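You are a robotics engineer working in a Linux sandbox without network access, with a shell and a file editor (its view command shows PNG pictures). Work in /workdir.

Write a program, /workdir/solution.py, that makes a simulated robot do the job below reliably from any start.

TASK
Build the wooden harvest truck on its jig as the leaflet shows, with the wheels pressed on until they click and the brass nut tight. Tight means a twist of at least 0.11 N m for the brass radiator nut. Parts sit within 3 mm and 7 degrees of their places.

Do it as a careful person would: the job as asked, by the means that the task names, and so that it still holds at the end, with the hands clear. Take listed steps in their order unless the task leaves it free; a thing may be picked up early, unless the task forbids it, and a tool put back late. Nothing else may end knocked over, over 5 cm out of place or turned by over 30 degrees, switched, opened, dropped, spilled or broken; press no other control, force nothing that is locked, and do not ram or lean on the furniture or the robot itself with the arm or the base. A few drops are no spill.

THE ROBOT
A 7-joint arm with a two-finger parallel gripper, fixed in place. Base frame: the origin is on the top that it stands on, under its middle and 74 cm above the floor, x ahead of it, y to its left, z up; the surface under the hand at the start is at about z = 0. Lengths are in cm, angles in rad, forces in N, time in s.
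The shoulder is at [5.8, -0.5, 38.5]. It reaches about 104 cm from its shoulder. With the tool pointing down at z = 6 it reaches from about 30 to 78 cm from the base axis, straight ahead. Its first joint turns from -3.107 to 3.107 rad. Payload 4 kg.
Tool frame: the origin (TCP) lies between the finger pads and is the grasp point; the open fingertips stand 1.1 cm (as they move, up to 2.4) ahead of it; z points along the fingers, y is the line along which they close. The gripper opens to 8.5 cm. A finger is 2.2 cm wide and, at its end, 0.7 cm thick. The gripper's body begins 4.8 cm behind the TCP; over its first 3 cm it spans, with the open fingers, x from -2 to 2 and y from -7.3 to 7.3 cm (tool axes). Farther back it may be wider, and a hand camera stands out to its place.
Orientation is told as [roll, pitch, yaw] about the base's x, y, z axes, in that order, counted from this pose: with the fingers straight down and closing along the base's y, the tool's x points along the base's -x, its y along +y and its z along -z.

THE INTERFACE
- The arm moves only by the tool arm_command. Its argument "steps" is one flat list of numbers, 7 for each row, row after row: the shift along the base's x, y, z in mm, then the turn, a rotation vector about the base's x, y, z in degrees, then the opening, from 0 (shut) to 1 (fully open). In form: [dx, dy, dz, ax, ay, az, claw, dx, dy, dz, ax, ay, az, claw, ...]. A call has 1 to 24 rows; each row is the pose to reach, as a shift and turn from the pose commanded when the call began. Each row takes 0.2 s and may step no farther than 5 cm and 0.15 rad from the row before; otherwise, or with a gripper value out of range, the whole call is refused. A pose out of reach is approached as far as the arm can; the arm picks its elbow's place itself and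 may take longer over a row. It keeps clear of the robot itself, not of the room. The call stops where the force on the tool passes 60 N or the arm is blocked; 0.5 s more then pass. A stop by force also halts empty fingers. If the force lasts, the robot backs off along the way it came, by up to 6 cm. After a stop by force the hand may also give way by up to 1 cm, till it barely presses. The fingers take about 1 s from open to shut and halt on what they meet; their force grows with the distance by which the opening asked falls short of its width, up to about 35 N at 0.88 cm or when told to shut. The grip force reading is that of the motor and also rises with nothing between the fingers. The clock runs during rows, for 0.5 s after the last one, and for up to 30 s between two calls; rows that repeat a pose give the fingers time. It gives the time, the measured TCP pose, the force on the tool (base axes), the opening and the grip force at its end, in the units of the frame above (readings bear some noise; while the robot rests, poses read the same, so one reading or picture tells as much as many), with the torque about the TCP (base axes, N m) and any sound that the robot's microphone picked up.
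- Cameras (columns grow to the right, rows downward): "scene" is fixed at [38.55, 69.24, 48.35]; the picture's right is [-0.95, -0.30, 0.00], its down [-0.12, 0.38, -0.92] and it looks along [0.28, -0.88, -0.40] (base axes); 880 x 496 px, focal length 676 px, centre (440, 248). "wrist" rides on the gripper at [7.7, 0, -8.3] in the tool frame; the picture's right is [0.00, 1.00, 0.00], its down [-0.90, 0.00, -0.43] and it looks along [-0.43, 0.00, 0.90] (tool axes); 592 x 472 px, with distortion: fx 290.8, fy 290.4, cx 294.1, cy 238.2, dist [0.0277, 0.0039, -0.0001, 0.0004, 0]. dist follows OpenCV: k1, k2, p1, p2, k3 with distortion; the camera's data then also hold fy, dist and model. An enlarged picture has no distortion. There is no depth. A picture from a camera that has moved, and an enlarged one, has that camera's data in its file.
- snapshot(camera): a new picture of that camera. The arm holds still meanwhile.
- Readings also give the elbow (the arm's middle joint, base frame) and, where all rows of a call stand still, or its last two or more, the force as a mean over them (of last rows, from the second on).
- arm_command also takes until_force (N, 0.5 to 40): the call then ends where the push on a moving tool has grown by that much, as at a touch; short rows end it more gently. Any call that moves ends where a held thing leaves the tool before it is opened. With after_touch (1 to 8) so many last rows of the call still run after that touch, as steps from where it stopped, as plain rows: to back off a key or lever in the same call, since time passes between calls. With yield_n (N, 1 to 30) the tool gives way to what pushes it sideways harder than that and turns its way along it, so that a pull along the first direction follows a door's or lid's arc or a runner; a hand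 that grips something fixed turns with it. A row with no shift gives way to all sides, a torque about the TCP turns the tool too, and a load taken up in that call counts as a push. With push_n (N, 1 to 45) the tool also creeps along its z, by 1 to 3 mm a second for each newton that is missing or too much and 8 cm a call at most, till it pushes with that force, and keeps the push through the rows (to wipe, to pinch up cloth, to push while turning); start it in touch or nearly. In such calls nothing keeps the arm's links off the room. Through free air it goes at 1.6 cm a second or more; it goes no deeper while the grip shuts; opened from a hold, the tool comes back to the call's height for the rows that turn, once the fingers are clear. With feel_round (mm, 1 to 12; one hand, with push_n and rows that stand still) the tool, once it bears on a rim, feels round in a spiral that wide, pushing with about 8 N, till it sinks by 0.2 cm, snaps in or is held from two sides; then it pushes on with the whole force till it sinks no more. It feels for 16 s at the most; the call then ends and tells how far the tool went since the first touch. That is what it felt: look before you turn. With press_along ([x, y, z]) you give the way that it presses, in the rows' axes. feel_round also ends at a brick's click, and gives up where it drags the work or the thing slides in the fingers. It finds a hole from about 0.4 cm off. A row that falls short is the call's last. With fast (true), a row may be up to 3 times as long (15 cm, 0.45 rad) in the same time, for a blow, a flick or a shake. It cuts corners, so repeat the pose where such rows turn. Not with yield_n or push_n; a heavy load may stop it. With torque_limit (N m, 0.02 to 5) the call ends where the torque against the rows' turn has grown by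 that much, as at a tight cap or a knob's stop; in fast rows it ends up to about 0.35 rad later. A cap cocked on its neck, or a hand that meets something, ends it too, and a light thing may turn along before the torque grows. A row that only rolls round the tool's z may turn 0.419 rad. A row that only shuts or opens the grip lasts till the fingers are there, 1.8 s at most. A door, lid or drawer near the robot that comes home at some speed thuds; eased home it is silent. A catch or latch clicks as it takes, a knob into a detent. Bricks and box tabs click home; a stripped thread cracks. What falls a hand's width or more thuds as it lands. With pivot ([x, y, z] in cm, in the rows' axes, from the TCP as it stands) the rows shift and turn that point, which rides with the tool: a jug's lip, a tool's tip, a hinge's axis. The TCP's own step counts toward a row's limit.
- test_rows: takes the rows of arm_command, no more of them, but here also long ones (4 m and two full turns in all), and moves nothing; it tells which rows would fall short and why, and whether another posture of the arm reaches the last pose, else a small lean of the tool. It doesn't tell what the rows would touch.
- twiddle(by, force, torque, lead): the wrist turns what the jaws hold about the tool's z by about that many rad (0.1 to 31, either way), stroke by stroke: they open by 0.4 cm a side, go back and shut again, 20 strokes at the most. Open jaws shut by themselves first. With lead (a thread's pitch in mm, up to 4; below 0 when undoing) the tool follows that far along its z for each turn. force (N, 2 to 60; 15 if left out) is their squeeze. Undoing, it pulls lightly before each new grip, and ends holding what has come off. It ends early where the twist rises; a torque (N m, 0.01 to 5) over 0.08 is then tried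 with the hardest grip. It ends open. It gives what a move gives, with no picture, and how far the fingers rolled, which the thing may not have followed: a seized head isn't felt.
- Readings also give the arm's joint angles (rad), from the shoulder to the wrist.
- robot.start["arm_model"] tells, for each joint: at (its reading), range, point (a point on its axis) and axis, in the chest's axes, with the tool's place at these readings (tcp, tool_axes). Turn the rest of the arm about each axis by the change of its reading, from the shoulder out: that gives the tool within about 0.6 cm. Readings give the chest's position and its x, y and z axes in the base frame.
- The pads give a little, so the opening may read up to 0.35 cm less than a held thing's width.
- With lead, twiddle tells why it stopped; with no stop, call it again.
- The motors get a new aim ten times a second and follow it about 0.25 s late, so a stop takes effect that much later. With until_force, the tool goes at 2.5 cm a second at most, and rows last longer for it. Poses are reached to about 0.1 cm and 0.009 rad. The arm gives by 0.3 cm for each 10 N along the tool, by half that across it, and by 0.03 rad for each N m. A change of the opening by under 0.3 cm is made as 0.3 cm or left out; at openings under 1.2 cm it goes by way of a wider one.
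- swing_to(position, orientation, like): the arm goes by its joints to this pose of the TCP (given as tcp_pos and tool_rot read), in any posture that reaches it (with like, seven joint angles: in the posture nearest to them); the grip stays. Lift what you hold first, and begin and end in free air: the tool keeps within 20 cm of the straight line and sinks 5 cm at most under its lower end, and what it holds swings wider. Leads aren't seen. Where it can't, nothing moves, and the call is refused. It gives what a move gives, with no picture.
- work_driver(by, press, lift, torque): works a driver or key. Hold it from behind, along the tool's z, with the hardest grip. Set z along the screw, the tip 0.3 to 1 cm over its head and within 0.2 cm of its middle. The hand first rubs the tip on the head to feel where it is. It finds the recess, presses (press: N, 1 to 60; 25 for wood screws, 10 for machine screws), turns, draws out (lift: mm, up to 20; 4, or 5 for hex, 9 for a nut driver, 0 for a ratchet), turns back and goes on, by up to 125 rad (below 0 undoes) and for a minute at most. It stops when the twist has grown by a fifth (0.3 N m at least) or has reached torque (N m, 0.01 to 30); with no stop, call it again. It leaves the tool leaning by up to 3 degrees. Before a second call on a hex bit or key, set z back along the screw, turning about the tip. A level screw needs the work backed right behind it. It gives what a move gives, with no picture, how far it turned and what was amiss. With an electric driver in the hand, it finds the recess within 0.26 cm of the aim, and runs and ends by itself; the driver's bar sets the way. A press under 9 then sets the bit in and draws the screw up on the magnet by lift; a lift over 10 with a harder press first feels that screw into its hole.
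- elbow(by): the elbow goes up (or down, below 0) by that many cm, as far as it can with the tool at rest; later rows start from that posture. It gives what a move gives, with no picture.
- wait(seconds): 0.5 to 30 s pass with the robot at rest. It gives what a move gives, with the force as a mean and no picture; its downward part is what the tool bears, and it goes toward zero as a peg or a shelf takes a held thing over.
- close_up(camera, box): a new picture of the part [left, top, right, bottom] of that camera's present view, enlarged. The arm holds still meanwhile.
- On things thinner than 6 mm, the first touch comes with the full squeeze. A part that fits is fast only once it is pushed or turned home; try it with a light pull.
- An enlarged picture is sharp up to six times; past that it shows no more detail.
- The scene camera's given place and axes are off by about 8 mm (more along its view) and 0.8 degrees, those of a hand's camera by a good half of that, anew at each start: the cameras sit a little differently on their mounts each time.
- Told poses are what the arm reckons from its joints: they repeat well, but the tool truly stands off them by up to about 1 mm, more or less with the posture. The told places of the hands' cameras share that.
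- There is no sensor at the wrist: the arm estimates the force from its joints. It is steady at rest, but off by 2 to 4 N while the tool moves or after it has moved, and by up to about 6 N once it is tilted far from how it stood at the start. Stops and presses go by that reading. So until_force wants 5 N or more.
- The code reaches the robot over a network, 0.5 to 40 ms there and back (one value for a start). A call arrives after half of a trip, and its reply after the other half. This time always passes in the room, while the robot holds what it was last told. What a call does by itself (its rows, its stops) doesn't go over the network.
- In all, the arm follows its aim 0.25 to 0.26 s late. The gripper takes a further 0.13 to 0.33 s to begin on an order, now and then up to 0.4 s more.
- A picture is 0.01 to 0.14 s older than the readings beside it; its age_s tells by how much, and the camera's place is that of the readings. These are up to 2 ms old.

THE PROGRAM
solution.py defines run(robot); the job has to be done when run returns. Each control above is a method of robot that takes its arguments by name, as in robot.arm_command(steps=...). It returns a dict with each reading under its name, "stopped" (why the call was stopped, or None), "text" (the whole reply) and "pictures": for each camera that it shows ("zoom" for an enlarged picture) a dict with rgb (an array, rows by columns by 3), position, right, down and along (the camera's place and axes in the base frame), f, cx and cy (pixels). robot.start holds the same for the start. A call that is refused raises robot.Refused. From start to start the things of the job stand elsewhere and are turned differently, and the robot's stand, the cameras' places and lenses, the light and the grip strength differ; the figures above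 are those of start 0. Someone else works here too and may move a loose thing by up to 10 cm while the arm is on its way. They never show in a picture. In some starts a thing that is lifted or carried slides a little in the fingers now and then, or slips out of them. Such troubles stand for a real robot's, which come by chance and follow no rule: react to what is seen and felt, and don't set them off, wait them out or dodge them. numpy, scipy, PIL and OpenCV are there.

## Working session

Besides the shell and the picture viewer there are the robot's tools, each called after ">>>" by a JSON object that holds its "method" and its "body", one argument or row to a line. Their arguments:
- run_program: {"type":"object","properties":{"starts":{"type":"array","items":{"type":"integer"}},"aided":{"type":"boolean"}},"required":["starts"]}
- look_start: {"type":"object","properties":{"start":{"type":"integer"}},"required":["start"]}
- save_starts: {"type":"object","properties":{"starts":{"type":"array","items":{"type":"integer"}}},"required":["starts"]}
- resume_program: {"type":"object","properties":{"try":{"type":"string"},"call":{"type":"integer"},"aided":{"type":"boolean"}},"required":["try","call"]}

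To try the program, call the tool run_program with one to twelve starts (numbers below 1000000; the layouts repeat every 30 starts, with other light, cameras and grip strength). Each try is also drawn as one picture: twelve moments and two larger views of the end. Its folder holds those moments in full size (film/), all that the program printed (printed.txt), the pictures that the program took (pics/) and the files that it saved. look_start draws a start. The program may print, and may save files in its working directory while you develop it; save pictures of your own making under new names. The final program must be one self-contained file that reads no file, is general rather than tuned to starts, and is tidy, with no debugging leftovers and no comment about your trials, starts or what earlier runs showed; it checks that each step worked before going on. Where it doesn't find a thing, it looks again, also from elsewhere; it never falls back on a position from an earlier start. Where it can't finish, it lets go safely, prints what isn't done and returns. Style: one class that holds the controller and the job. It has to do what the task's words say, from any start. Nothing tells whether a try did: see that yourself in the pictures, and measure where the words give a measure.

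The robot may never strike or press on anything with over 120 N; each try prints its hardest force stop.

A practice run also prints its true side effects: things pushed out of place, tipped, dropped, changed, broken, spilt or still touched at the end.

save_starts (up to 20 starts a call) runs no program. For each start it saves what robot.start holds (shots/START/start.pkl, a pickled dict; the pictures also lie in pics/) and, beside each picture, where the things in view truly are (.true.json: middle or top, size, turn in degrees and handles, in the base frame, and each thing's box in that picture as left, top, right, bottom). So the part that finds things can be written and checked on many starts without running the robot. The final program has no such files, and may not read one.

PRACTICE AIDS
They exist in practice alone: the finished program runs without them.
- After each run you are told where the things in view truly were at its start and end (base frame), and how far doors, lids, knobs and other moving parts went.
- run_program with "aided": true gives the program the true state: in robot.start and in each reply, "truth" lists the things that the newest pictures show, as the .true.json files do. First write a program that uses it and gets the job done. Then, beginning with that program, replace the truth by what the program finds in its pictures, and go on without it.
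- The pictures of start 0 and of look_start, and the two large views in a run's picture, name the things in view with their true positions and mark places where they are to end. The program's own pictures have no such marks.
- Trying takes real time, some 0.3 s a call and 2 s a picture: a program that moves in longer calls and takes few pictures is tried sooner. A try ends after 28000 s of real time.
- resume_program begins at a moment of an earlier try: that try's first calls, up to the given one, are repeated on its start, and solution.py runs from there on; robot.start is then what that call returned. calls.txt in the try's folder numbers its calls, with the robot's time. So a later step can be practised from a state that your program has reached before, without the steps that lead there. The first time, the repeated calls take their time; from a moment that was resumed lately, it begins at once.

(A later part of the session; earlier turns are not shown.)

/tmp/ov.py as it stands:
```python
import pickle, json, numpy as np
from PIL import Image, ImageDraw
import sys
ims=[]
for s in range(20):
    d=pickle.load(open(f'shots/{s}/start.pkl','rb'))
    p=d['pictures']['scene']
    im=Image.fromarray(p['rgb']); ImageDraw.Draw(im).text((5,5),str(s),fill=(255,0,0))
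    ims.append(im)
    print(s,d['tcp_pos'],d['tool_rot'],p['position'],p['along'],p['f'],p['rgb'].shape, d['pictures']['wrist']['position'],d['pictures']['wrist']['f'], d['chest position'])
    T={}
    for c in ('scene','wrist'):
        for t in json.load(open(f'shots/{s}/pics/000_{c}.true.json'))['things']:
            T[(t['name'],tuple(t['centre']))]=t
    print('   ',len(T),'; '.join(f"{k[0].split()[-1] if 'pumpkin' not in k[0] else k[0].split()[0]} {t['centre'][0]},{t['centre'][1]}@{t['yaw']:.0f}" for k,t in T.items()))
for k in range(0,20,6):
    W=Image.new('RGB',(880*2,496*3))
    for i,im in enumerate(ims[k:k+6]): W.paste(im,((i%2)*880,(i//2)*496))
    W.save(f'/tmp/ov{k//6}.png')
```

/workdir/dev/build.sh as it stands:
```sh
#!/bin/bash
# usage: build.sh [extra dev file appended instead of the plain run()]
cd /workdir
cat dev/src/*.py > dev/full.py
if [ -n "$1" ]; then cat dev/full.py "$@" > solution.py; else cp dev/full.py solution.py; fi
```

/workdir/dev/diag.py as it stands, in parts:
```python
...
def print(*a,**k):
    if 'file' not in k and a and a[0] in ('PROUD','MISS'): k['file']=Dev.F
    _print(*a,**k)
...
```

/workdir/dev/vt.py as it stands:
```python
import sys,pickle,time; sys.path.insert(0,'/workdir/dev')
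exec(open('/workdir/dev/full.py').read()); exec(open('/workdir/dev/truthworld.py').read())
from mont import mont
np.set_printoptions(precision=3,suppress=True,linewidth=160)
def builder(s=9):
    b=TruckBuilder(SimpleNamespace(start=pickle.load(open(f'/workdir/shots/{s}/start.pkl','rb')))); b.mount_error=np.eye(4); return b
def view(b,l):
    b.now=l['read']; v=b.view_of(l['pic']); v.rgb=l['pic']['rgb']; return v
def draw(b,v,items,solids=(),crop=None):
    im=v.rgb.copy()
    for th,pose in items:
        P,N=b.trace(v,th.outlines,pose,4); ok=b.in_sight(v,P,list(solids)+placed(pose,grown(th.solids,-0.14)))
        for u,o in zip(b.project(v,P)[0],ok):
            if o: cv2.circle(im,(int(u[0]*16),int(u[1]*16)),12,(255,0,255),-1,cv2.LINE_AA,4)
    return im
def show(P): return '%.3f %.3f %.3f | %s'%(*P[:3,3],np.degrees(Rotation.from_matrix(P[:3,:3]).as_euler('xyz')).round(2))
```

```bash
cd /workdir; cat dev/src/45_find.py dev/src/47_survey.py
```

```text
    def refit(self, views, thing, guesses, leeway, **options):
        """The best of the fits from several first guesses."""
        return max((self.fit(views, thing, guess, leeway, **options) for guess in guesses), key=lambda found: found[1])

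    def work_area(self):
        """A grid of points, half a cm apart, on the part of the table where things may be."""
        if self.chassis is None:
            return np.stack(np.meshgrid(np.arange(15, 95, 0.5), np.arange(-55, 55, 0.5), [0.0]), -1)[:, :, 0]
        grid = np.stack(np.meshgrid(np.arange(-56, 60, 0.5), np.arange(-25, 34, 0.5), [-DECK_HEIGHT]), -1)[:, :, 0]
        return apply(self.chassis, grid)

    def likeness(self, view, thing, known):
        """How well each pixel has a thing's colour, which is taken against that of the table."""
        grid = self.work_area()
        seen = self.in_sight(view, grid.reshape(-1, 3), known).reshape(grid.shape[:2])
        if seen.sum() > 200:
            table = self.sample(view.tints, self.project(view, grid)[0])[seen]
            self.table_tint = np.median(table[table[:, 2] >= np.percentile(table[:, 2], 40)], 0)
        tints = view.tints[:, :, None] - self.table_tint
        off = np.maximum(thing.colours[..., 0] - tints, tints - thing.colours[..., 1]).clip(0) / [0.02, 0.02, 0.12]
        return cv2.GaussianBlur(np.exp(-0.5 * (off ** 2).sum(3).min(2)).astype(np.float32), (0, 0), 1.2)

    def patches(self, view, like, thing, heights, known):
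        """Spots with a patch of a thing's colour and size at one of the heights, each with how plain it is."""
        grid, covers = self.work_area(), []
        spread = np.sqrt(np.prod(np.sort(thing.size)[1:]))
        for height in heights:
            seen = self.in_sight(view, (grid + height * UP).reshape(-1, 3), known).reshape(grid.shape[:2])
            cover = self.sample(like, self.project(view, grid + height * UP)[0]) * seen
            covers.append(cv2.GaussianBlur(cover, (0, 0), 0.55 * spread) - cv2.GaussianBlur(cover, (0, 0), 1.5 * spread))
        cover = np.max(covers, 0)
        for _ in range(5 * len(heights)):
            peak = np.unravel_index(cover.argmax(), cover.shape)
            if cover[peak] > 0.06:
                yield grid[peak] + heights[np.argmax(covers, 0)[peak]] * UP, cover[peak]
            cover[norm(grid - grid[peak], axis=2) < 2 + thing.size.max() / 3] = 0

    def enclose(self, views, likes, thing, poses, shifts, known):
        """Shifts each pose to where its outline best parts a thing's colour from the rest; the best come first."""
        guesses = []
        for pose in poses:
            scores, share = np.zeros(len(shifts)), 0.0
            for view, like in zip(views, likes):
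                scale = self.project(view, pose[:3, 3])[1][0]
                points, normals = self.trace(view, thing.patches, pose, scale * thing.size.max() / 14)
                seen = self.in_sight(view, points, known)
                if seen.any():
                    pixels = self.project(view, points[seen] + shifts[:, None])[0]
                    scores += sum(side * self.sample(like, pixels - side * depth * scale * normals[seen]).sum(1)
                                  for side in (1, -1) for depth in (0.25, min(0.25 + thing.size[:2].min() / 8, 0.7))) / 2 / len(seen)
                    share += seen.mean()
            guesses.append((scores.max() / max(share, 0.6 * len(views)), shifted(pose, shifts[scores.argmax()])))
        return sorted(guesses, key=lambda guess: -guess[0])

    def find(self, view, thing, rest, known):
        """Looks for a thing that stands on the table in a known way; gives its pose and how sure that is."""
        like, best = self.likeness(view, thing, known), (None, 0.0)
        span = np.linspace(-1, 1, 13) * (1 + thing.size.max() / 6)
        turns = about(2, np.arange(0, 2 * pi, pi / 24 if thing.size.max() > 10 else pi / 12)) @ rest
        for spot, _ in self.patches(view, like, thing, [apply(rest, thing.middle)[2]], known):
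            guesses = self.enclose([view], [like], thing, shifted(turns, spot * [1, 1, 0]), np.array(list(product(span, span, [0]))), known)
            for share, guess in guesses[:8]:
                if share > max(0.2, 0.75 * guesses[0][0]):
                    pose, quality = self.fit([view], thing, guess, ON_TABLE, 0.6, solids=known)
                    if quality * min(share / 0.6, 1) + 0.05 * share > best[1]:
                        best = pose, quality * min(share / 0.6, 1) + 0.05 * share
        return best

    def bulks(self, views, likes, thing, spot, known):
        """The middles of the largest volumes near a spot that have a thing's colour in every view of them."""
        cells = spot * [1, 1, 0] + np.moveaxis(np.mgrid[-8:8.1:0.4, -8:8.1:0.4, 0.2:11:0.4], 0, -1)
        points, fill, count = cells.reshape(-1, 3), 1.0, 0
        for view, like in zip(views, likes):
            seen = self.in_sight(view, points, known)
            values = self.sample(like, self.project(view, cells.reshape(len(cells), -1, 3))[0]).ravel()
            fill, count = np.minimum(fill, np.where(seen, values, 1)), count + seen
        fill = (fill * (count >= 0.6 * len(views))).reshape(cells.shape[:3])
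        bulk = gaussian_filter(fill, thing.size.max() / 4 / 0.4, mode='constant').ravel()
        for _ in range(2):
            near = norm(points - points[bulk.argmax()], axis=1) < 0.6 * thing.size.max()
            if bulk.max() > 0.01:
                yield np.average(points[near], 0, fill.ravel()[near] + 1e-9)
            bulk[near] = 0

    def posed(self, views, thing, spot, known):
        """Fits a thing that lies near a spot, in any way and on anything; gives its pose and how sure that is."""
        likes = [self.likeness(view, thing, known) for view in views]
        turns = [about(2, yaw) @ rest for rest in thing.rests for yaw in np.arange(24) * pi / 12]
        turns += [frame(turn=turn) for turn in Rotation.random(500, random_state=0).as_rotvec()]
        shifts = np.array(list(product(np.linspace(-1, 1, 5), repeat=3)))
        nudges = [np.eye(4)] + [about(axis, angle) for axis, angle in product(range(3), (-0.3, -0.12, 0.12, 0.3))]
        centred, found = flat(*-thing.middle), [(0.0, 0.0, None)]
        flips = [flip for flip in CUBE if np.abs(np.abs(flip[:3, :3]) @ thing.size - thing.size).max() < 0.2 * thing.size.max()]
        for centre in self.bulks(views, likes, thing, spot, known):
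            near = [solid for solid in known if clearance(centre[None, None], np.array([12.0]), [solid])[0] < 0]
            poses = [shifted(turn, centre - apply(turn, thing.middle)) for turn in turns]
            guesses = self.enclose(views, likes, thing, poses, shifts * thing.size.max() / 6, near)[:12]
            for _, pose in guesses:
                for scale in (0.7, 0.35):
                    pose = self.enclose(views, likes, thing, pose @ inv(centred) @ nudges @ centred, shifts * scale, near)[0][1]
                pose, quality = self.fit(views, thing, pose, FREE, 0.5, solids=near)
                found.append((self.evidence(views, likes, thing, pose, quality, near), quality, pose))
            pose = max(found, key=lambda entry: entry[0])[2]
            for flip in flips if pose is not None else ():
                flipped, quality = self.fit(views, thing, pose @ inv(centred) @ flip @ centred, FREE, 0.5, solids=near)
                found.append((self.evidence(views, likes, thing, flipped, quality, near), quality, flipped))
        _, quality, pose = max(found, key=lambda entry: entry[0])
        return pose, quality

    def evidence(self, views, likes, thing, pose, quality, known):
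        """How much speaks for a fitted pose: edges found less those missed, the colour, and room for the thing."""
        length = sum(self.match(view, thing, pose, 0.06, known).count / self.project(view, pose[:3, 3])[1][0] for view in views)
        share = self.enclose(views, likes, thing, [pose], np.zeros((1, 3)), known)[0][0]
        points = apply(pose, np.r_[thing.skin, [thing.middle]])
        gap = min(points[:, 2].min(), clearance(points[None], np.zeros(len(points)), known)[0])
        return (quality - 0.3) * length * max(share, 0) / (1 + (gap / 0.6) ** 4)

    def aim(self, point, distance, headings=np.arange(12) * pi / 6, slants=(0, 0.25, -0.25, 0.45, -0.45, -0.7)):
        """Brings the camera to where it looks down at a point, in the easiest of the given ways."""
        ways = np.array([about(2, yaw) @ about(1, -slant) @ TOOL_DOWN @ about(2, pi / 2)
                         for yaw, slant in product(headings, slants)])
        cameras = shifted(ways, point - distance * ways[:, :3, 2])
        poses = cameras @ inv(CAMERA)
        joints = arm_joints(poses[:, None], SWIVELS)
        cost = strain(joints) + 0.25 * np.abs(joints - self.now['joint angles']).max(-1)
        joints = joints[np.arange(len(poses)), np.nan_to_num(cost, nan=np.inf).argmin(1)]
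        cost = np.nan_to_num(cost, nan=np.inf, posinf=np.inf).min(1) + 1.5 * np.abs(np.tile(slants, len(headings)) - slants[0])
        for k in np.argsort(cost)[:np.isfinite(cost).sum()]:
            if self.room(joints[k][None])[0] >= 2.5 and not hidden(cameras[k, :3, 3], point[None], self.screens)[0]:
                self.travel(poses[k])
                return True
        return False

    # Taking stock.

    def find_chassis(self):
        """Rises clear of everything and looks for the chassis round where the scene camera points."""
        scene = self.robot.start['pictures']['scene']
        middle = scene['position'] + scene['along'] * (10 - scene['position'][2]) / scene['along'][2]
        self.move(shifted(self.aimed, UP * max(36 - self.aimed[2, 3], 0)))
        for aside in ((0, 0), (8, 0), (-8, 0), (0, 10), (0, -10)):
            sight = (self.aimed @ CAMERA)[:3]
            seen = sight[:, 3] - sight[:, 2] * sight[2, 3] / sight[2, 2]
            self.feel(shifted(self.aimed, np.r_[middle[:2] + aside - seen[:2], 0]), 3.5)
            self.call('wait', seconds=0.5)
            pose, sure = self.find(self.look(), CHASSIS, flat(z=DECK_HEIGHT), STAND)
            if sure > 0.4:
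                guesses = [pose @ flat(x, y, yaw=yaw) for x, y, yaw in product((-0.5, 0, 0.5), (-0.3, 0.3), BOTH)]
                pose, sure = self.refit([self.look(pose[:3, 3], 26)], CHASSIS, guesses, LEVEL)
            if sure > 0.62:
                return flat(*pose[:2, 3], DECK_HEIGHT, heading(pose))
        raise Setback('the chassis was not found')

    def calibrate(self):
        """Looks at the chassis from several sides to learn its pose and how the camera sits on the hand."""
        views, poses = [], []
        outward = np.arctan2(*(self.chassis[:2, 3] - SHOULDER[:2])[::-1]) + pi
        for x, yaw, slant in ((-8, 2.3, 0.25), (8, 1.2, 0.4), (-8, 0.4, -0.1), (8, -0.3, 0.25), (-8, -1.3, -0.1), (8, -2.3, 0.25)):
            spot = apply(self.chassis, (x, 0, 0))
            if self.aim(spot, 22, outward + yaw + np.array([-0.2, 0, 0.2]), [slant, slant + 0.2]):
                view = self.look(apply(self.chassis, (x / 2, 0, 0)), 20)
                guesses = [self.chassis @ flat(x, y) for x, y in product(np.linspace(-1.4, 1.4, 5), repeat=2)]
                pose, quality = self.refit([view], CHASSIS, guesses, LEVEL, reach=0.6)
                if quality > 0.62:
                    views.append(view)
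                    poses.append(pose)
        if len(views) < 4:
            raise Setback('the chassis was not seen well enough')
        matches = [self.match(view, CHASSIS, pose, 0.06, []) for view, pose in zip(views, poses)]

        def misses(x):
            error, chassis = frame(x[:3], x[3:6]), self.chassis @ flat(x[6], x[7], 0, x[8])
            return np.concatenate([(apply(inv(view.told @ error) @ chassis, found.points) * found.planes).sum(1)
                                   for view, found in zip(views, matches)])

        x = least_squares(misses, np.zeros(9), loss='soft_l1', f_scale=0.03).x
        self.mount_error, self.chassis = frame(x[:3], x[3:6]), self.chassis @ flat(x[6], x[7], 0, x[8])

    def find_leaflet(self, views):
        """The pose behind the chassis at which the leaflet's rim is palest against its surroundings."""
        x, y, yaw = np.meshgrid(np.arange(-21, 22, 1.5), np.arange(22, 39, 1.0), np.radians(np.arange(-27, 28, 3)))
        poses = self.chassis @ shifted(about(2, yaw.ravel()), np.c_[x.ravel(), y.ravel(), np.full(x.size, -DECK_HEIGHT)])
        rim = LEAFLET.outlines[0][0]
        scores = 0
        for view in views:
            like = self.likeness(view, LEAFLET, self.screens)
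            inner, outer = (self.sample(like, self.project(view, apply(poses, rim + share * (rim - LEAFLET.middle)))[0])
                            for share in (-0.07, 0.07))
            scores += (inner - outer).sum(1)
        return self.refit(views, LEAFLET, poses[np.argsort(-scores)[:6]], ON_TABLE, reach=1.0)

    def cover(self, *but):
        """The solids that may hide something from the camera."""
        held = placed(self.tool() @ self.in_hand, grown(self.held.kind.solids, 0.1)) if self.held not in (None, *but) else []
        return self.obstacles(but, table=False) + held

    def confirm(self, thing, pose):
        """Fits a thing on the table anew, in an enlarged picture and every way round."""
        middle = apply(pose, thing.middle)
        view = self.look(middle, 4 + 1.2 * thing.size.max())
        yaws = [0] if thing.symmetries is ROUND else BOTH + ACROSS if thing is CAB else BOTH
        guesses = [shifted(about(2, yaw) @ shifted(pose, -middle), middle + (x, y, 0))
                   for yaw, x, y in product(yaws, (-0.5, 0, 0.5), (-0.5, 0, 0.5))]
        pose, quality = self.refit([view], thing, guesses, ON_TABLE, solids=self.cover())
        points = apply(pose, np.r_[thing.skin, [thing.middle]])
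        return pose, quality * (clearance(points[None], np.zeros(len(points)), self.cover())[0] > -0.5)

    def viewpoints(self, first=()):
        """Takes the camera over the table from place to place, and round again turned another way."""
        spots = [apply(self.chassis, (x, y, -DECK_HEIGHT)) for x, y in ((0, 0), (-30, -1), (32, -1), (0, 12))]
        for distance, headings in ((42, np.arange(12) * pi / 6), (34, [2.6, 3.1, 3.6]), (34, [1.1, 1.6, 2.1]), (34, [4.2, 4.7, 5.2])):
            for spot in list(first) + spots:
                if self.aim(spot, distance, np.arctan2(*(spot - SHOULDER)[1::-1]) + np.array(headings)):
                    yield self.look()

    def take_stock(self):
        """Finds the chassis, the leaflet, the racks and the loose parts."""
        self.chassis = self.find_chassis()
        self.screens = STAND + placed(self.chassis, [box((-36, 22, -5), (36, 44, 24))])
        self.calibrate()
        views = []
        for view in self.viewpoints([apply(self.chassis, (0, 14, -DECK_HEIGHT))]):
            views.append(view)
            leaflet, quality = self.find_leaflet(views)
            if quality > 0.5:
                self.screens = STAND + placed(leaflet, grown(LEAFLET.solids, 0.7))
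                break
        missing = [(WHEEL_RACK, WHEEL_SLOTS), (PANEL_RACK, PANEL_SLOTS)] + [(loose, []) for loose in (CAB, HOOD, BALE, ORANGE, WHITE, NUT)]
        for view in self.viewpoints():
            for base, slots in list(missing):
                thing = assembly(base, slots)
                pose, sure = self.find(view, thing, flat(), self.cover())
                if sure > 0.35:
                    pose, sure = self.confirm(thing, pose)
                if sure > 0.62:
                    missing = [entry for entry in missing if entry[0] is not base]
                    self.parts += [Part(kind=member, pose=pose @ slot) for member, slot in [(base, np.eye(4))] + slots]
            if not missing:
                return
        raise Setback('not found: ' + ', '.join(base.name for base, _ in missing))

    def loose(self):
        """The parts that are not on the truck yet."""
        return [part for part in self.parts if part.kind.grips and part.place is None]

    def review(self):
        """Checks that each loose part is still where it was."""
        self.open(FULL_OPENING)
        for part in self.loose():
            if not part.lost and self.aim(apply(part.pose, part.kind.middle), 24):
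                self.recheck(part, [self.close_look(part.kind, part.pose)])

    def recheck(self, part, views):
        """Fits a loose part anew where it was; it is lost if it is not there."""
        pose, quality = self.fit(views, part.kind, part.pose, ON_TABLE, solids=self.cover(part))
        part.pose, part.lost = (pose, False) if quality > 0.55 else (part.pose, True)

    def search(self, part):
        """Looks for a part that is not where it was, first round there."""
        self.open(FULL_OPENING)
        thing, last, tried = part.kind, part.pose[:3, 3] * [1, 1, 0], np.zeros((0, 3))
        for view in self.viewpoints([last]):
            known = self.cover()
            like = self.likeness(view, thing, known)
            for other in self.parts:
                low, high = (pick(thing.colours[:, None, :, end], other.kind.colours[..., end]) for end, pick in enumerate((np.maximum, np.minimum)))
                if not other.lost and (low < high).all(2).any():
                    outline = cv2.convexHull(self.project(view, apply(other.pose, other.kind.skin))[0].astype(np.int32))
                    like *= cv2.fillConvexPoly(np.ones_like(like), outline, 0.35)
            patches = list(self.patches(view, like, thing, (1, 2.5, 5.5), grown(known, 0.2)))
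            for _ in range(min(len(patches), 2)):
                tries = [(norm((tried - spot)[:, :2], axis=1) < 4).sum() for spot, _ in patches]
                k = np.argmax([plain / (8 + norm(spot - last)) / 3 ** count for (spot, plain), count in zip(patches, tries)])
                tried = np.r_[tried, [patches[k][0]]]
                self.study(patches[k][0], part, 0.4 * tries[k])
                if not part.lost:
                    return
        raise Impasse(f'the {thing.name} was not found')

    def study(self, spot, sought, turn):
        """Looks closely at a spot from several sides, for a lost part and for any others that it has disturbed."""
        outward = np.arctan2(*(spot - SHOULDER)[1::-1]) + turn + np.array([-0.3, 0, 0.3])
        views = [self.look(spot, 10 + 1.2 * sought.kind.size.max()) for heading in (-2.2, -0.8, 0.8, 2.2)
                 if self.aim(spot, 21, outward + heading, (0.5, 0.3, 0.7, 0.1, 0.9))]
        nearby = [part for part in self.loose() if part is not sought and norm(part.pose[:3, 3] - spot) < 12]
        for part in nearby:
            if not part.lost and sum(self.in_sight(view, apply(part.pose, [part.kind.middle]), self.cover(part))[0] for view in views) > 1:
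                self.recheck(part, views)
        for part in [sought] + nearby:
            if part.lost and len(views) > 1:
                pose, quality = self.posed(views, part.kind, spot, self.cover())
                if quality > 0.6:
                    part.pose, part.lost = self.untwisted(part.kind, pose), False

    def untwisted(self, thing, pose):
        """The pose of a round thing, turned about its axis so that its x lies level or along the truck."""
        axis = pose[:3, :3] @ thing.spin
        level = np.cross(UP, axis) if abs(axis[2]) < 0.98 else self.chassis[:3, 0]
        return pose @ frame(turn=thing.spin * np.arctan2(np.cross(pose[:3, 0], level) @ axis, pose[:3, 0] @ level))
```

```bash
cd /workdir; cat dev/src/50_plan.py; cat dev/diag.py; cat dev/slip_probe.py; cat dev/brief.sh
```

```text
    # Choosing grips.

    def mishaps(self, tools):
        """A cost for each tool pose of a stack at which moves have failed; after the second one it is given up."""
        count = sum(((np.abs(tools - pose)[:, :3] * [4, 4, 4, 0.7]).max((1, 2)) < 1 for pose in self.failed), np.zeros(len(tools)))
        return np.where(count > 1, np.inf, 1.5 * count)

    def rate(self, part, pose, grips, wanted, taking=False, fitting=False):
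        """The cost of each wanted grip for taking a part from a pose or leaving it there, and the part's way round for it."""
        thing, (holds, widths, costs) = part.kind, grips
        ways = pose @ thing.symmetries
        slants, rolls = (ways[:, 2, :3] @ holds[:, :3, axis].T for axis in (2, 1))
        live = wanted & (slants < -0.4) & (np.abs(rolls) < 0.7)
        if thing is WHEEL:
            live[np.arange(len(ways)) % 3 > 0] &= costs < MAKESHIFT
        if fitting and thing is NUT:
            live &= (slants < -0.997) & (norm(holds[:, :2, 3], axis=1) < 0.2)
        cost = np.where(live, 1.5 * np.arccos(np.clip(-slants, -1, 1)) + 5 * np.maximum(slants + 0.65, 0) + np.abs(rolls), np.inf)
        slack = 0 if taking else thing.slack * (not self.engaged(part, pose)) if fitting else TABLE_SLACK
        lift = 1.3 * fitting * pose[:3, :3] @ thing.entry
        others = self.obstacles([part])
        own = placed(shifted(pose, slack * UP), thing.solids)
        least = 0.1 if grips is thing.grips else -0.05
        for width in np.unique(widths[live.any(0)]):
            way, hold = np.nonzero(live & (widths == width))
            tools = shifted(ways[way] @ holds[hold], slack * UP)
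            carried = [tools, shifted(tools, lift), shifted(tools, lift + 3 * UP)]
            empty = [tools @ flat(z=-back) for back in (0, 2, 4, 7)]
            shut, opened = hand_balls(width), hand_balls(min(width + (SPARE if taking else RELEASE), FULL_OPENING))
            extra = self.mishaps(tools)
            for stack, balls, solids in ((carried, shut, others), (empty, opened, others + own)):
                for poses in stack:
                    good = np.isfinite(extra)
                    gap = hand_gap(poses[good], balls, solids)
                    extra[good] += np.where(gap > least, 0.5 * np.maximum(0.3 - gap, 0), np.inf)
            good = np.isfinite(extra)
            extra[good] += sum(strain(arm_joints(poses[good, None], SWIVELS)) for poses in (tools, carried[-1], empty[-1])).min(1) / 3
            good = np.isfinite(extra)
            for poses, spot in ((empty[-1], pose), (carried[-1], shifted(pose, lift + 3 * UP)), (empty[1], pose)) if good.any() else ():
                points = apply(spot, thing.middle + np.outer([0, 0.4, -0.4], thing.size * [1, 0, 0.5]))
                extra[good] += 0.4 * sum(hidden(point, (poses[good] @ CAMERA)[:, :3, 3], grown(others, -0.2)) for point in points)
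            cost[way, hold] += extra
        return cost.min(0), ways[cost.argmin(0)]

    @staticmethod
    def misses(thing, pose, goal):
        """How far each point of a part is from where it is at a goal, in the goal's axes."""
        return min(apply(pose - goal @ thing.symmetries, thing.skin) @ goal[:3, :3], key=lambda miss: np.abs(miss).max())

    def engaged(self, part, goal):
        """Whether a part is on the pins of a goal, if not all the way."""
        pose, depth = self.tool() @ self.in_hand if part is self.held else part.pose, norm(part.kind.entry)
        miss, way = self.misses(part.kind, pose, goal), part.kind.entry / depth
        return norm(np.cross(miss, way), axis=1).max() < 0.7 and np.abs(miss @ way).mean() < depth - 0.3

    def in_the_way(self, thing, goal):
        """The loose parts that a thing would touch on its last stretch to a goal."""
        entry = goal[:3, :3] @ thing.entry
        points = np.concatenate([apply(goal, np.r_[thing.skin, [thing.middle]]) + 1.3 * share * entry for share in (0, 0.5, 1)])
        return [other for other in self.loose() if other is not self.held and not other.lost
                and clearance(points[None], np.zeros(len(points)), placed(other.pose, other.kind.solids))[0] < 0.7]

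    def transfers(self, part, goals, limit, fitting=False):
        """For each goal the best single grip, of a cost below the limit, that takes a part there; or None."""
        if part is self.held:
            grips = inv(self.in_hand)[None], np.array([self.width]), np.zeros(1)
            take_cost, starts = np.zeros(1), [part.pose]
        else:
            grips = part.kind.grips
            take_cost, starts = self.rate(part, part.pose, grips, grips[2] < limit, taking=True)
        for goal in goals:
            cost, ends = self.rate(part, goal, grips, np.isfinite(take_cost), fitting=fitting)
            cost += take_cost + grips[2]
            k = cost.argmin()
            plan = SimpleNamespace(part=part, cost=cost[k], width=grips[1][k], take=starts[k] @ grips[0][k], goal=ends[k], fitting=fitting)
            yield plan if np.isfinite(plan.cost) else None

    def handiness(self, part, spots):
        """How handy each spot of the table is for a part: well within reach, and away from other things and the edge."""
        solids = self.obstacles([part], table=False) + placed(self.chassis, KEEP_CLEAR)
        gap = sum(clearance(spots[:, None] + UP, np.array([radius]), solids) for radius in (3, 6))
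        return gap - np.abs(norm(spots[:, :2] - SHOULDER[:2], axis=1) - 46) / 8, gap > part.kind.size.max() - 6

    def free_spots(self, part):
        """The handiest places on the table where a part can be put down and taken up again."""
        spots = apply(self.chassis, list(product(np.arange(-39, 40, 3), np.arange(-15, 22, 3), [-DECK_HEIGHT])))
        worth, free = self.handiness(part, spots)
        worth -= norm(spots - part.pose[:3, 3], axis=1) / 30
        for _ in range(4):
            if free.any():
                spot = spots[free][worth[free].argmax()]
                free &= norm(spots - spot, axis=1) >= 8
                yield spot

    def drag_plan(self, part):
        """The best way to drag a part that no grip reaches to a handier spot, under the shut fingertips; or None."""
        thing, others, balls = part.kind, self.obstacles([part]), hand_balls(0)
        points = apply(part.pose, np.r_[thing.skin, [thing.middle]])
        paths = about(2, np.arange(24) * pi / 12)[:, None, :3, 0] * np.arange(7)[:, None]
        shifts, best = paths.reshape(-1, 3), None
        gaps = clearance(points + shifts[:, None], np.zeros(len(points)), others).reshape(24, 7)
        worth = self.handiness(part, points[-1] * [1, 1, 0] + shifts)[0].reshape(24, 7)
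        gains = np.where(np.minimum.accumulate(gaps, 1) > gaps[0, 0] - 0.2, worth - worth[0, 0], 0)
        for *lean, yaw, x, y, z in np.random.default_rng(0).uniform(-1, 1, (1200, 6)) * [0.7, 0.7, pi, 0.4, 0.4, 0.4]:
            tool = frame(turn=(*lean, 0)) @ about(2, yaw) @ TOOL_DOWN
            tips = apply(tool, balls[:, :3])
            tool = shifted(tool, apply(part.pose, thing.middle + thing.size * (x, y, z)) - tips[tips[:, 2].argmin()])
            tools = shifted(tool, np.outer(np.arange(50, -10, -1) / 10, UP))
            tool = tools[(hand_gap(tools, balls, placed(part.pose, thing.solids)) < 0.05).argmax()]
            if hand_gap(tool[None], balls, others)[0] > 0.05:
                tools = shifted(tool, shifts)
                cost = strain(arm_joints(tools[:, None], SWIVELS)).min(1) + np.where(hand_gap(tools, balls, others) > 0.05, 0, np.inf)
                cost = np.maximum.accumulate(cost.reshape(24, 7), 1) + np.where(gains > 0.5, -gains, np.inf)
                cost += norm(lean) + 3 * norm((x, y, z)) + self.mishaps(tool[None])[0]
                if cost.min() < (best.cost if best else np.inf):
                    best = SimpleNamespace(part=part, cost=cost.min(), take=tool, goal=None, fitting=False, by=shifts[cost.argmin()])
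        return best

    def detour(self, part, limit, goal=None):
        """The first of the fewest moves that take a part to a goal by way of free spots, or just to a free spot; or None."""
        thing, stages = part.kind, []
        for spot, rest in product(self.free_spots(part), thing.rests[:1 if limit == MAKESHIFT else None]):
            if apply(rest, thing.outlines[0][0])[:, 2].min() < 0.25:
                repeats = (thing.symmetries[:, :3, :3] @ rest[2, :3] @ rest[2, :3] > 0.999).sum()
                stages += [flat(*spot, yaw) @ rest for yaw in np.arange(0, 2 * pi / repeats, pi / 4)]
        plans = list(self.transfers(part, stages, limit))
        firsts = np.array([plan.cost + apply(plan.goal, thing.middle)[2] / 2 if plan else np.inf for plan in plans])
        if np.isinf(firsts).all():
            return None
        if goal is None:
            return plans[firsts.argmin()]
        allowed = thing.grips[2] < limit
        onward = self.rate(part, goal, thing.grips, allowed, fitting=True)[0]
        for _ in range(3):
            values = np.array([(self.rate(part, stage, thing.grips, np.isfinite(onward), taking=True)[0] + onward + thing.grips[2]).min()
                               for stage in stages])
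            if np.isfinite(firsts + values).any():
                return plans[(firsts + values).argmin()]
            onward = np.min([onward] + [self.rate(part, stages[k], thing.grips, allowed)[0] + values[k]
                                        for k in np.argsort(values)[:min(np.isfinite(values).sum(), 24)]], 0)
        return None

    def put_aside(self, part):
        return self.detour(part, MAKESHIFT) or self.detour(part, np.inf) or part is not self.held and self.drag_plan(part)

    def best_move(self, parts, goal):
        """The best move that takes one of the parts to a goal, or toward it; or None."""
        for limit in (MAKESHIFT, np.inf):
            plans = [plan for part in parts for plan in self.transfers(part, [goal], limit, fitting=True) if plan]
            if plans:
                return min(plans, key=lambda plan: plan.cost)
            for part in parts:
                plan = not self.engaged(part, goal) and self.detour(part, limit, goal)
                if plan:
                    return plan
        return None

    def next_move(self, thing, goal):
        """The next move toward getting a part of a kind to a goal, which may be to clear the way; or None."""
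        blocking = self.in_the_way(thing, goal)
        if self.held:
            return self.held.kind is thing and not blocking and self.best_move([self.held], goal) or self.put_aside(self.held)
        parts = [part for part in blocking if part.kind is thing][:1] or [part for part in self.loose() if part.kind is thing and not part.lost]
        for other in blocking:
            if other not in parts:
                return self.put_aside(other)
        plan = self.best_move(parts, goal)
        everything = self.parts
        neighbours = sorted((other for other in self.loose() if other not in parts and not other.lost),
                            key=lambda other: min(norm((other.pose - pose)[:3, 3]) for pose in (goal, parts[0].pose)))
        for count in range(min(len(neighbours), 3) * (not plan)):
            self.parts = [other for other in everything if other not in neighbours[:count + 1]]
            helps, self.parts = self.best_move(parts[:1], goal), everything
            if helps:
                return self.put_aside(neighbours[count]) or self.drag_plan(parts[0])
        return plan or not self.engaged(parts[0], goal) and self.drag_plan(parts[0])


import time, pickle, os, traceback
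np.set_printoptions(precision=2,suppress=True,linewidth=170)
def _sh(P): return '%.2f %.2f %.2f|%.1f %.1f %.1f'%(*P[:3,3],*np.degrees(Rotation.from_matrix(P[:3,:3]).as_rotvec()))
def _up(P):
    v=P[2,:3]; k=np.abs(v).argmax(); return ('+' if v[k]>0 else '-')+'xyz'[k]+'%.0f'%np.degrees(np.arccos(min(1,abs(v[k]))))
class Dev(TruckBuilder):
    log=[]; tag=''; n=0; F=open('diag.txt','w')
    def say(self,*a): print(f'[{self.n} {self.now["time"]:.0f}]',*a,file=self.F,flush=True)
    def view_of(self,pic):
        v=super().view_of(pic); self.n+=1
        self.log.append(dict(tag=self.tag,n=self.n,pic=pic,read={k:x for k,x in self.now.items() if k not in('pictures',)},mount=self.mount_error,chassis=self.chassis,fits=[],
            state=[(p.kind.name,p.pose,p.place,p.lost) for p in self.parts],screens=self.screens,held=self.held and self.held.kind.name,held_k=self.held and [p for p in self.parts if p.kind is self.held.kind and p.place is None].index(self.held),in_hand=self.in_hand,width=self.width)); v.entry=self.log[-1]; return v
    def call(self,c,**a):
        st=super().call(c,**a); r=self.now; self.n+=1
        extra=[l[:70] if 'stopped in' in l else l for k,l in enumerate(r['text'].split('\n')) if ('heard' in l or 'stopped' in l or 'reach' in l or (c=='twiddle' and k>11)) and 'joints allow' not in l]
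        if extra or self.loud: self.say('   ',c,np.array(r['tcp_pos']),'F',np.array(r['wrist_force']),'op',r['opening'],' / '.join(extra)[:600],'|',st if c=='twiddle' else '')
        return st
    loud=False; depth=0
    def search(self,part):
        try: return super().search(part)
        finally:
            for t in self.now.get('truth',[]):
                if t['name'].endswith(part.kind.name.split()[-1]): self.say('  TRUTH',t['name'],t['centre'],'yaw',t['yaw'],'tilt',t['tilt'],t['foot_top_z'])
    def posed(self,views,thing,spot,known):
        t=time.time(); self.depth+=1; p,q=super().posed(views,thing,spot,known); self.depth-=1
        self.say('  posed',len(self.log)-1,len(views),'views',thing.name,'spot',spot,p is not None and ('at',apply(p,thing.middle),'on truck',apply(inv(self.chassis)@p,thing.middle),_up(p)),'q %.2f'%q,'%.0fs'%(time.time()-t))
        for v in views if p is not None else (): v.entry['fits'].append((thing.name,p,p,q))
        return p,q
    def next_move(self,thing,goal):
        t=time.time(); plan=super().next_move(thing,goal)
        if time.time()-t>10 or not plan: self.say('  planned',thing.name,bool(plan),'%.0fs'%(time.time()-t))
        if not plan: self.look()
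        return plan
    def is_home(self,part,pose,goal):
        m=np.abs(self.misses(part.kind,pose,goal)).max(0); r=super().is_home(part,pose,goal)
        if 1e-3<m.max()<1.5 and pose is not part.pose or (m.max()<1.5 and not r): self.say('  MISS',part.kind.name,m,r)
        return r
    def fit(self,views,thing,pose,*a,**k):
        p,q=super().fit(views,thing,pose,*a,**k)
        if not self.depth: self.note(views,thing,pose,p,q)
        return p,q
    def inspect(self):
        old=self.in_hand; self.depth+=1; ok=super().inspect(); self.depth-=1; th=self.held.kind
        self.say('  inspect',len(self.log)-1,th.name,apply(self.in_hand-old,th.middle),np.degrees(turn_between(old,self.in_hand)).round(1),'' if ok else 'UNSEEN')
        self.log[-1]['fits'].append((th.name,self.tool()@old,self.tool()@self.in_hand,float(ok))); return ok
    def note(self,views,thing,pose,p,q):
        ax=self.chassis if thing.name=='chassis' and self.chassis is not None else self.tool()
        d=ax[:3,:3].T@(apply(p,thing.middle)-apply(pose,thing.middle)); r=np.degrees(ax[:3,:3].T@turn_between(pose,p))
        self.say('  fit',len(self.log)-1,thing.name,d,r.round(1),'q %.2f'%q); views[-1].entry['fits'].append((thing.name,pose,p,q))
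    def refit(self,views,thing,guesses,*a,**k):
        self.depth+=1; p,q=super().refit(views,thing,guesses,*a,**k); self.depth-=1
        if not self.depth: self.note(views,thing,guesses[len(guesses)//2],p,q)
        return p,q
    def find(self,view,thing,*a,**k):
        self.depth+=1; p,q=super().find(view,thing,*a,**k); self.depth-=1
        if q>0.3: self.say('  find',len(self.log)-1,thing.name,_sh(p),'%.2f'%q)
        return p,q
_print=print
def print(*a,**k):
    if 'file' not in k and a and a[0] in ('PROUD','MISS'): k['file']=Dev.F
    _print(*a,**k)
def _wrap(name,loud=False):
    def f(self,*a,**k):
        old=self.tag,self.loud; nm=[getattr(getattr(getattr(x,'part',x),'kind',x),'name','') for x in a]
        self.tag=name+' '+' '.join(n for n in nm if n); self.loud=loud
        pl=[x for x in a if hasattr(x,'width') and name=='grasp']
        if name in ('insert','put_down'): self.tag+=self.held.kind.name+' up '+_up(a[0])+' tilt %.0f'%np.degrees(np.arccos(min(1,-(a[0]@inv(self.in_hand))[2,2])))
        self.say(self.tag,*(['cost %.1f w %.1f tilt %.0f from %s to %s'%(pl[0].cost,pl[0].width,np.degrees(np.arccos(min(1,-pl[0].take[2,2]))),_up(pl[0].part.pose),'FIT' if pl[0].fitting else _up(pl[0].goal))] if pl else []), *(['home',a[0][:3,3]] if loud and len(a) and np.shape(a[0])==(4,4) else []))
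        try: return getattr(TruckBuilder,name)(self,*a,**k)
        except Setback as e:
            self.say('SETBACK in',name,str(e)[:90],'at',self.now['tcp_pos'],'op',self.now['opening']); raise
        finally: self.tag,self.loud=old
    setattr(Dev,name,f)
for _n in 'calibrate grasp insert recover put_down study review'.split():
    if hasattr(TruckBuilder,_n): _wrap(_n)
for _n in 'set_on_pins press_wheel screw_nut drag'.split(): _wrap(_n,True)
_inst=Dev.install
def _install0(d,thing,place):
    d.say('=====',thing.name)
    try: return _inst(d,thing,place)
    finally: pickle.dump(d.log,open('log.pkl','wb'))
Dev.install=_install0
def run(robot):
    d=Dev(robot); t=time.time()
    try: d.build()
    finally:
        pickle.dump(d.log,open('log.pkl','wb')); d.say('END real %.0f s'%(time.time()-t), 'chassis',d.chassis is not None and _sh(d.chassis))

# dev: how does a wheel behave after it has slipped out?  carries wheels to and fro and films the fall
def run(robot):
    d=Dev(robot); d.take_stock(); C=inv(d.chassis); events=0
    def wheels(r): return [t for t in r.get('truth',[]) if t['name'].endswith('truck wheel')]
    for n in range(30):
        ws=[p for p in d.loose() if p.kind is WHEEL and not p.lost]
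        if not ws: break
        goal=d.chassis@flat(6.9,4.1,-0.7)
        plan=d.best_move(ws[:1],goal) or d.best_move(ws,goal)
        if not plan: break
        part=plan.part; t0=None
        try:
            d.grasp(plan); o=d.opening(); g=d.now['grip_force']; d.open(o-0.15); d.say('GRIP',o,g,d.opening(),d.now['grip_force']); home=d.aimed; t0=d.now['time']; d.lift(); up=d.aimed
            far=shifted(up,d.chassis[:3,:3]@(0,0,0)+(apply(d.chassis,(0,9,0))-up[:3,3])*[1,1,0]+2*UP)
            d.travel(far); d.travel(up); d.inspect(); slid=apply(d.in_hand-inv(home)@part.pose,WHEEL.middle)
            d.move(shifted(part.pose@inv(d.in_hand),0.5*UP),1.0); d.lower(part.pose,0.1); d.let_go(part.pose)
            d.say('CARRY',n,'ok slid',slid)
        except Setback as e:
            d.say('EVENT',n,str(e)[:60],'after %.1f s'%(d.now['time']-(t0 or 0)),'tool',apply(C,d.now['tcp_pos']),'axis',(C@d.tool()@d.in_hand)[:3,1])
            first=None
            for k in range(3):
                r=robot.snapshot(camera='scene'); W=wheels(r)
                others=[p.pose[:3,3] for p in d.parts if p.kind is WHEEL and p is not part]
                W=[w for w in W if all(norm(np.array(w['centre'])-o)>1 for o in others)]
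                d.say('   FALL %d'%k,[(apply(C,w['centre']).round(1).tolist(),w['tilt'],w['yaw']) for w in W][:1])
                time.sleep(0.3 if k<1 else 2)
            if W: part.pose=flat(*W[0]['centre'])
            part.lost=True; d.held=None; d.call('wait',seconds=0.5); d.aimed=d.tool(); d.feel(shifted(d.aimed,4*UP)); events+=1
            if events>2: break
# usage: brief.sh RUN [from-pattern] [max lines]
grep -v "  fit \|  inspect\|  find\|    arm_command\|    wait\|MISS.*True\|recover \| home \[\|fingers rolled.*None\|study " /workdir/runs/$1/diag.txt | sed -n "/${2:-.}/,\$p" | sed 's/array(//g; s/)//g; s/; the commanded pos[a-z ]*//; s/the force on the tool changed by as much as was asked/FORCE/; s/  */ /g' | cut -c1-170 | awk '{k=$0; sub(/^\[[0-9 ]*\]/,"",k); if ($0 ~ /=====/) delete seen; if (seen[substr(k,1,20)]++<4) print}' | head -${3:-120}
```

```bash
cd /workdir
rm -f dev/slip_probe.py; dev/build.sh dev/diag.py; ls runs | tail -40; grep -h "posed" runs/02[0-9]*/diag.txt | sed 's/array(//g; s/)//g; s/  */ /g' | awk '{print $7, $(NF-3), $(NF-1)}' | sort | awk '{printf "%s %s %s; ", $1,$2,$3} END {print ""}'
```

```text
014_start16
014_start2
014_start4
014_start5
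014_start7
014_start9
015_start2
016_start12
016_start4
017_start12
018_start11
018_start15
018_start16
018_start7
019_start8
020_start17
020_start7
021_start17
021_start7
022_start17
023_start3
024_start17
025_start17
026_start17
027_start10
027_start12
027_start17
027_start2
027_start3
027_start31
027_start4
027_start5
027_start7
027_start8
028_start4
028_start5
029_start4
029_start5
030_start4
030_start5
bale '+z0' 0.48; bale '+z0' 0.48; bale '+z0' 0.48; bale '+z0' 0.49; bale '+z0' 0.52; bale '+z0' 0.99; bale '+z0' 1.00; bale '+z1' 0.51; bale '+z1' 0.53; bale '+z1' 0.98; bale '+z1' 0.98; bale '+z1' 0.98; bale '+z1' 0.98; bale '+z1' 0.99; bale '+z2' 0.47; bale '-x3' 0.35; bale '-x4' 0.40; bale '-x41' 0.37; bale '-z13' 0.40; bale '-z28' 0.35; bale '-z33' 0.33; bale '-z33' 0.38; bale '-z46' 0.35; bale False 0.00; bale False 0.00; bale False 0.00; bale False 0.00; bale False 0.00; bale False 0.00; bale False 0.00; bale False 0.00; bale False 0.00; cab '+x35' 0.36; cab '+y0' 0.95; cab '+z12' 0.36; cab '+z7' 0.38; cab '-y7' 0.39; cab '-z38' 0.36; cab False 0.00; cab False 0.00; cab False 0.00; cab False 0.00; cab False 0.00; cab False 0.00; cab False 0.00; cab False 0.00; cab False 0.00; cab False 0.00; cab False 0.00; cab False 0.00; cab False 0.00; cab False 0.00; cab False 0.00; cab False 0.00; cab False 0.00; cab False 0.00; cab False 0.00; cab False 0.00; cab False 0.00; cab False 0.00; grille '+y0' 0.87; grille '-y21' 0.90; grille '-z0' 0.60; hood '+x0' 0.99; hood '+z0' 1.00; hood '+z0' 1.00; hood '+z10' 1.00; hood '+z11' 0.77; hood '+z11' 0.99; hood '-y0' 1.00; hood False 0.00; hood False 0.00; nut '+z0' 0.97; nut '+z0' 0.98; nut '+z1' 0.98; nut '-z2' 0.94; nut '-z3' 0.88; orange '+z0' 0.84; side '+z3' 0.35; side '-x11' 0.70; tailgate '+y22' 0.85; tailgate '-y1' 0.90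; tailgate False 0.00; tailgate False 0.00; wheel '+x17' 1.00; wheel '+x27' 0.97; wheel '+y0' 1.00; wheel '+y0' 1.00; wheel '+y21' 0.34; wheel '+y37' 0.42; wheel '+y37' 0.42; wheel '+z39' 0.41; wheel '+z39' 0.41; wheel '+z42' 0.98; wheel '+z9' 0.98; wheel '-y1' 0.74; wheel '-y10' 0.45; wheel '-y36' 0.41; wheel '-z13' 1.00; wheel '-z17' 0.98; wheel '-z25' 0.47; wheel False 0.00; wheel False 0.00; white '+x33' 0.45; white '+z0' 0.80; white '+z0' 0.83; 
```

```bash
cd /workdir; for r in 027_start4 027_start3 027_start10; do echo == $r; grep -B7 "SETBACK.*truck is not\|SETBACK.*no clear" runs/$r/diag.txt | sed 's/  */ /g' | cut -c1-150; done
```

```text
== 027_start4
[474 995] grasp white pumpkin cost 1.9 w 3.5 tilt 24 from +z0 to FIT
[478 1003] fit 154 white pumpkin [ 0.01 -0.21 -0.02] [-0. -0. 0.] q 0.87
[480 1005] fit 155 white pumpkin [ 0.08 -0. -0.05] [-0. -0. 0.] q 0.85
[485 1011] inspect 156 white pumpkin [ 0.01 -0.08 0.02] [ 0.1 -1. -0. ] 
[485 1011] insert white pumpkin up +z0 tilt 23
[488 1017] inspect 157 white pumpkin [ 0.02 -0. -0.01] [-0. 0.4 0. ] 
[489 1017] fit 158 chassis [-0.1 0.04 0.04] [ 0. -0. -0.1] q 0.40
[489 1017] SETBACK in insert the truck is not where it was at [45.34, -12.64, 13.77] op 3.57
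[489 1017] recover white pumpkin
[491 1020] insert white pumpkin up +z0 tilt 23
[494 1023] inspect 159 white pumpkin [-0.02 0.01 0.01] [-0. -0.2 0. ] 
[495 1023] fit 160 chassis [ 0.07 -0.07 0.01] [ 0.1 -0. 0.2] q 0.39
[495 1023] SETBACK in insert the truck is not where it was at [45.42, -12.01, 13.77] op 3.57
== 027_start3
[81 155] fit 31 wheel [0.01 0.03 0. ] [-0. 0. 0.] q 0.99
[86 161] inspect 32 wheel [-0. 0. -0.01] [0. 0.3 0.1] 
[86 161] insert wheel up +z0 tilt 0
[90 167] inspect 33 wheel [ 0. 0. -0.] [ 0. -0.1 0. ] 
[91 167] fit 34 chassis [0.03 0.01 0.04] [0.1 0. 0.1] q 0.92
[93 169] inspect 35 wheel [-0. 0. -0.] [-0. -0. -0.1] 
[94 169] fit 36 chassis [0. 0. 0.] [0. 0. 0.] q 0.00
[94 169] SETBACK in insert the truck is not where it was at [45.58, 19.67, 3.9] op 4.96
== 027_start10
[159 263] fit 50 wheel [ 0.02 0.01 -0.01] [ 0. 0.2 -0. ] q 0.99
[164 269] inspect 51 wheel [-0. -0.01 -0.01] [ 0. 0.3 -0. ] 
[164 269] insert wheel up +z0 tilt 16
[167 274] inspect 52 wheel [ 0. -0. -0.] [-0. -0. 0.1] 
[168 274] fit 53 chassis [0. 0.03 0.05] [-0. -0. 0.1] q 0.98
[170 277] inspect 54 wheel [ 0. 0. -0.] [ 0. 0. -0.1] 
[171 277] fit 55 chassis [0. 0. 0.] [0. 0. 0.] q 0.00
[171 277] SETBACK in insert the truck is not where it was at [41.16, 39.26, 4.16] op 4.97
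[171 277] recover wheel
[173 281] insert wheel up +z0 tilt 16
[176 283] inspect 56 wheel [-0. -0. 0.] [-0. 0. 0.1] 
[177 283] fit 57 chassis [-0.01 0.02 0.03] [-0. -0. 0.] q 0.97
[179 286] inspect 58 wheel [ 0. 0. -0.01] [-0. 0. 0.] 
[180 286] fit 59 chassis [0. 0. 0.] [0. 0. 0.] q 0.00
[180 286] SETBACK in insert the truck is not where it was at [41.14, 39.25, 4.12] op 4.97
--
[203 326] fit 64 orange pumpkin [ 0. -0.02 -0.01] [-0. 0. -0.] q 0.83
[206 330] fit 65 nut [ 0. -0.02 0. ] [-0. 0. -0.] q 1.00
[210 341] fit 66 hood [-0.03 -0.01 -0.03] [0. 0. 0.] q 1.00
[213 349] fit 67 grille [ 0.01 -0. 0.02] [ 0. -0. 0.] q 0.90
[216 352] fit 68 tailgate [ 0.02 0. -0.01] [ 0. 0. -0.1] q 1.00
[219 354] fit 69 side [ 0. 0. -0.01] [-0. -0. 0.] q 0.77
[222 356] fit 70 side [ 0. 0.01 -0. ] [ 0. 0. -0.] q 0.78
[222 356] SETBACK in review there is no clear way at [16.17, 37.47, 16.37] op 8.53
```

```bash
cd /workdir; cat dev/ov.py | head -40; python3 dev/ov.py 027_start4 "[158,160]" 2 1; cp /tmp/m.png /tmp/m1.png; python3 dev/ov.py 027_start3 "[34,36]" 2 1; cp /tmp/m.png /tmp/m2.png; python3 -c "
import cv2,numpy as np
a=cv2.imread('/tmp/m1.png');b=cv2.imread('/tmp/m2.png');print(a.shape,b.shape);cv2.imwrite('/tmp/m.png',np.r_[a,b])"; cat dev/replay.py
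```

```text
# usage: ov.py run "idx list" cols scale : overlays the logged fits (last = magenta, first guess = cyan)
exec(open('/workdir/dev/vt.py').read())
KINDS={k.name:k for k in (WHEEL,CAB,GRILLE,HOOD,NUT,BALE,SIDE,TAILGATE,ORANGE,WHITE,CHASSIS,WHEEL_RACK,PANEL_RACK,LEAFLET)}
def lview(b,l):
    b.mount_error=l['mount']; return view(b,l)
if __name__=='__main__':
    L=pickle.load(open(f'/workdir/runs/{sys.argv[1]}/log.pkl','rb')); b=builder(); ims=[]; idx=eval(sys.argv[2])
    for i in idx:
        v=lview(b,L[i]); last={n:p for n,g,p,q in L[i]['fits']}
        ims.append(draw(b,v,[(KINDS[n],p) for n,p in last.items()]))
        for n,g,p,q in L[i]['fits']: print(i,n,show(inv(b.tool())@p),'%.2f'%q)
    mont(ims,int(sys.argv[3]),'/tmp/m.png',[f"{i} {L[i]['tag']}" for i in idx],float(sys.argv[4]))
158 chassis 9.949 -4.294 6.144 | [-167.96  -19.66  147.99] 0.40
160 chassis 9.898 4.008 6.154 | [ 168.01  -20.03 -148.19] 0.39
34 chassis -6.253 -6.929 4.859 | [-179.55   -0.15   90.26] 0.92
36 chassis -6.299 -6.955 -0.327 | [179.88  -0.11  90.23] 0.00
(476, 1184, 3) (476, 1184, 3)
# helpers to replay logged states offline
exec(open('/workdir/dev/ov.py').read().split("if __name__")[0])
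def restore(b,l):
    b.now=l['read']; b.aimed=b.tool(); b.mount_error=l['mount']; b.chassis=l['chassis']; b.screens=l['screens']
    b.parts=[Part(kind=KINDS[n],pose=p,place=pl,lost=lo) for n,p,pl,lo in l['state']]
    c=[p for p in b.parts if p.kind.name==l['held'] and p.place is None]
    b.held=c[l['held_k']] if 'held_k' in l and c else (c[0] if c else None); b.in_hand=b.gripped=l['in_hand']
def load(r): return pickle.load(open(f'/workdir/runs/{r}/log.pkl','rb'))
```

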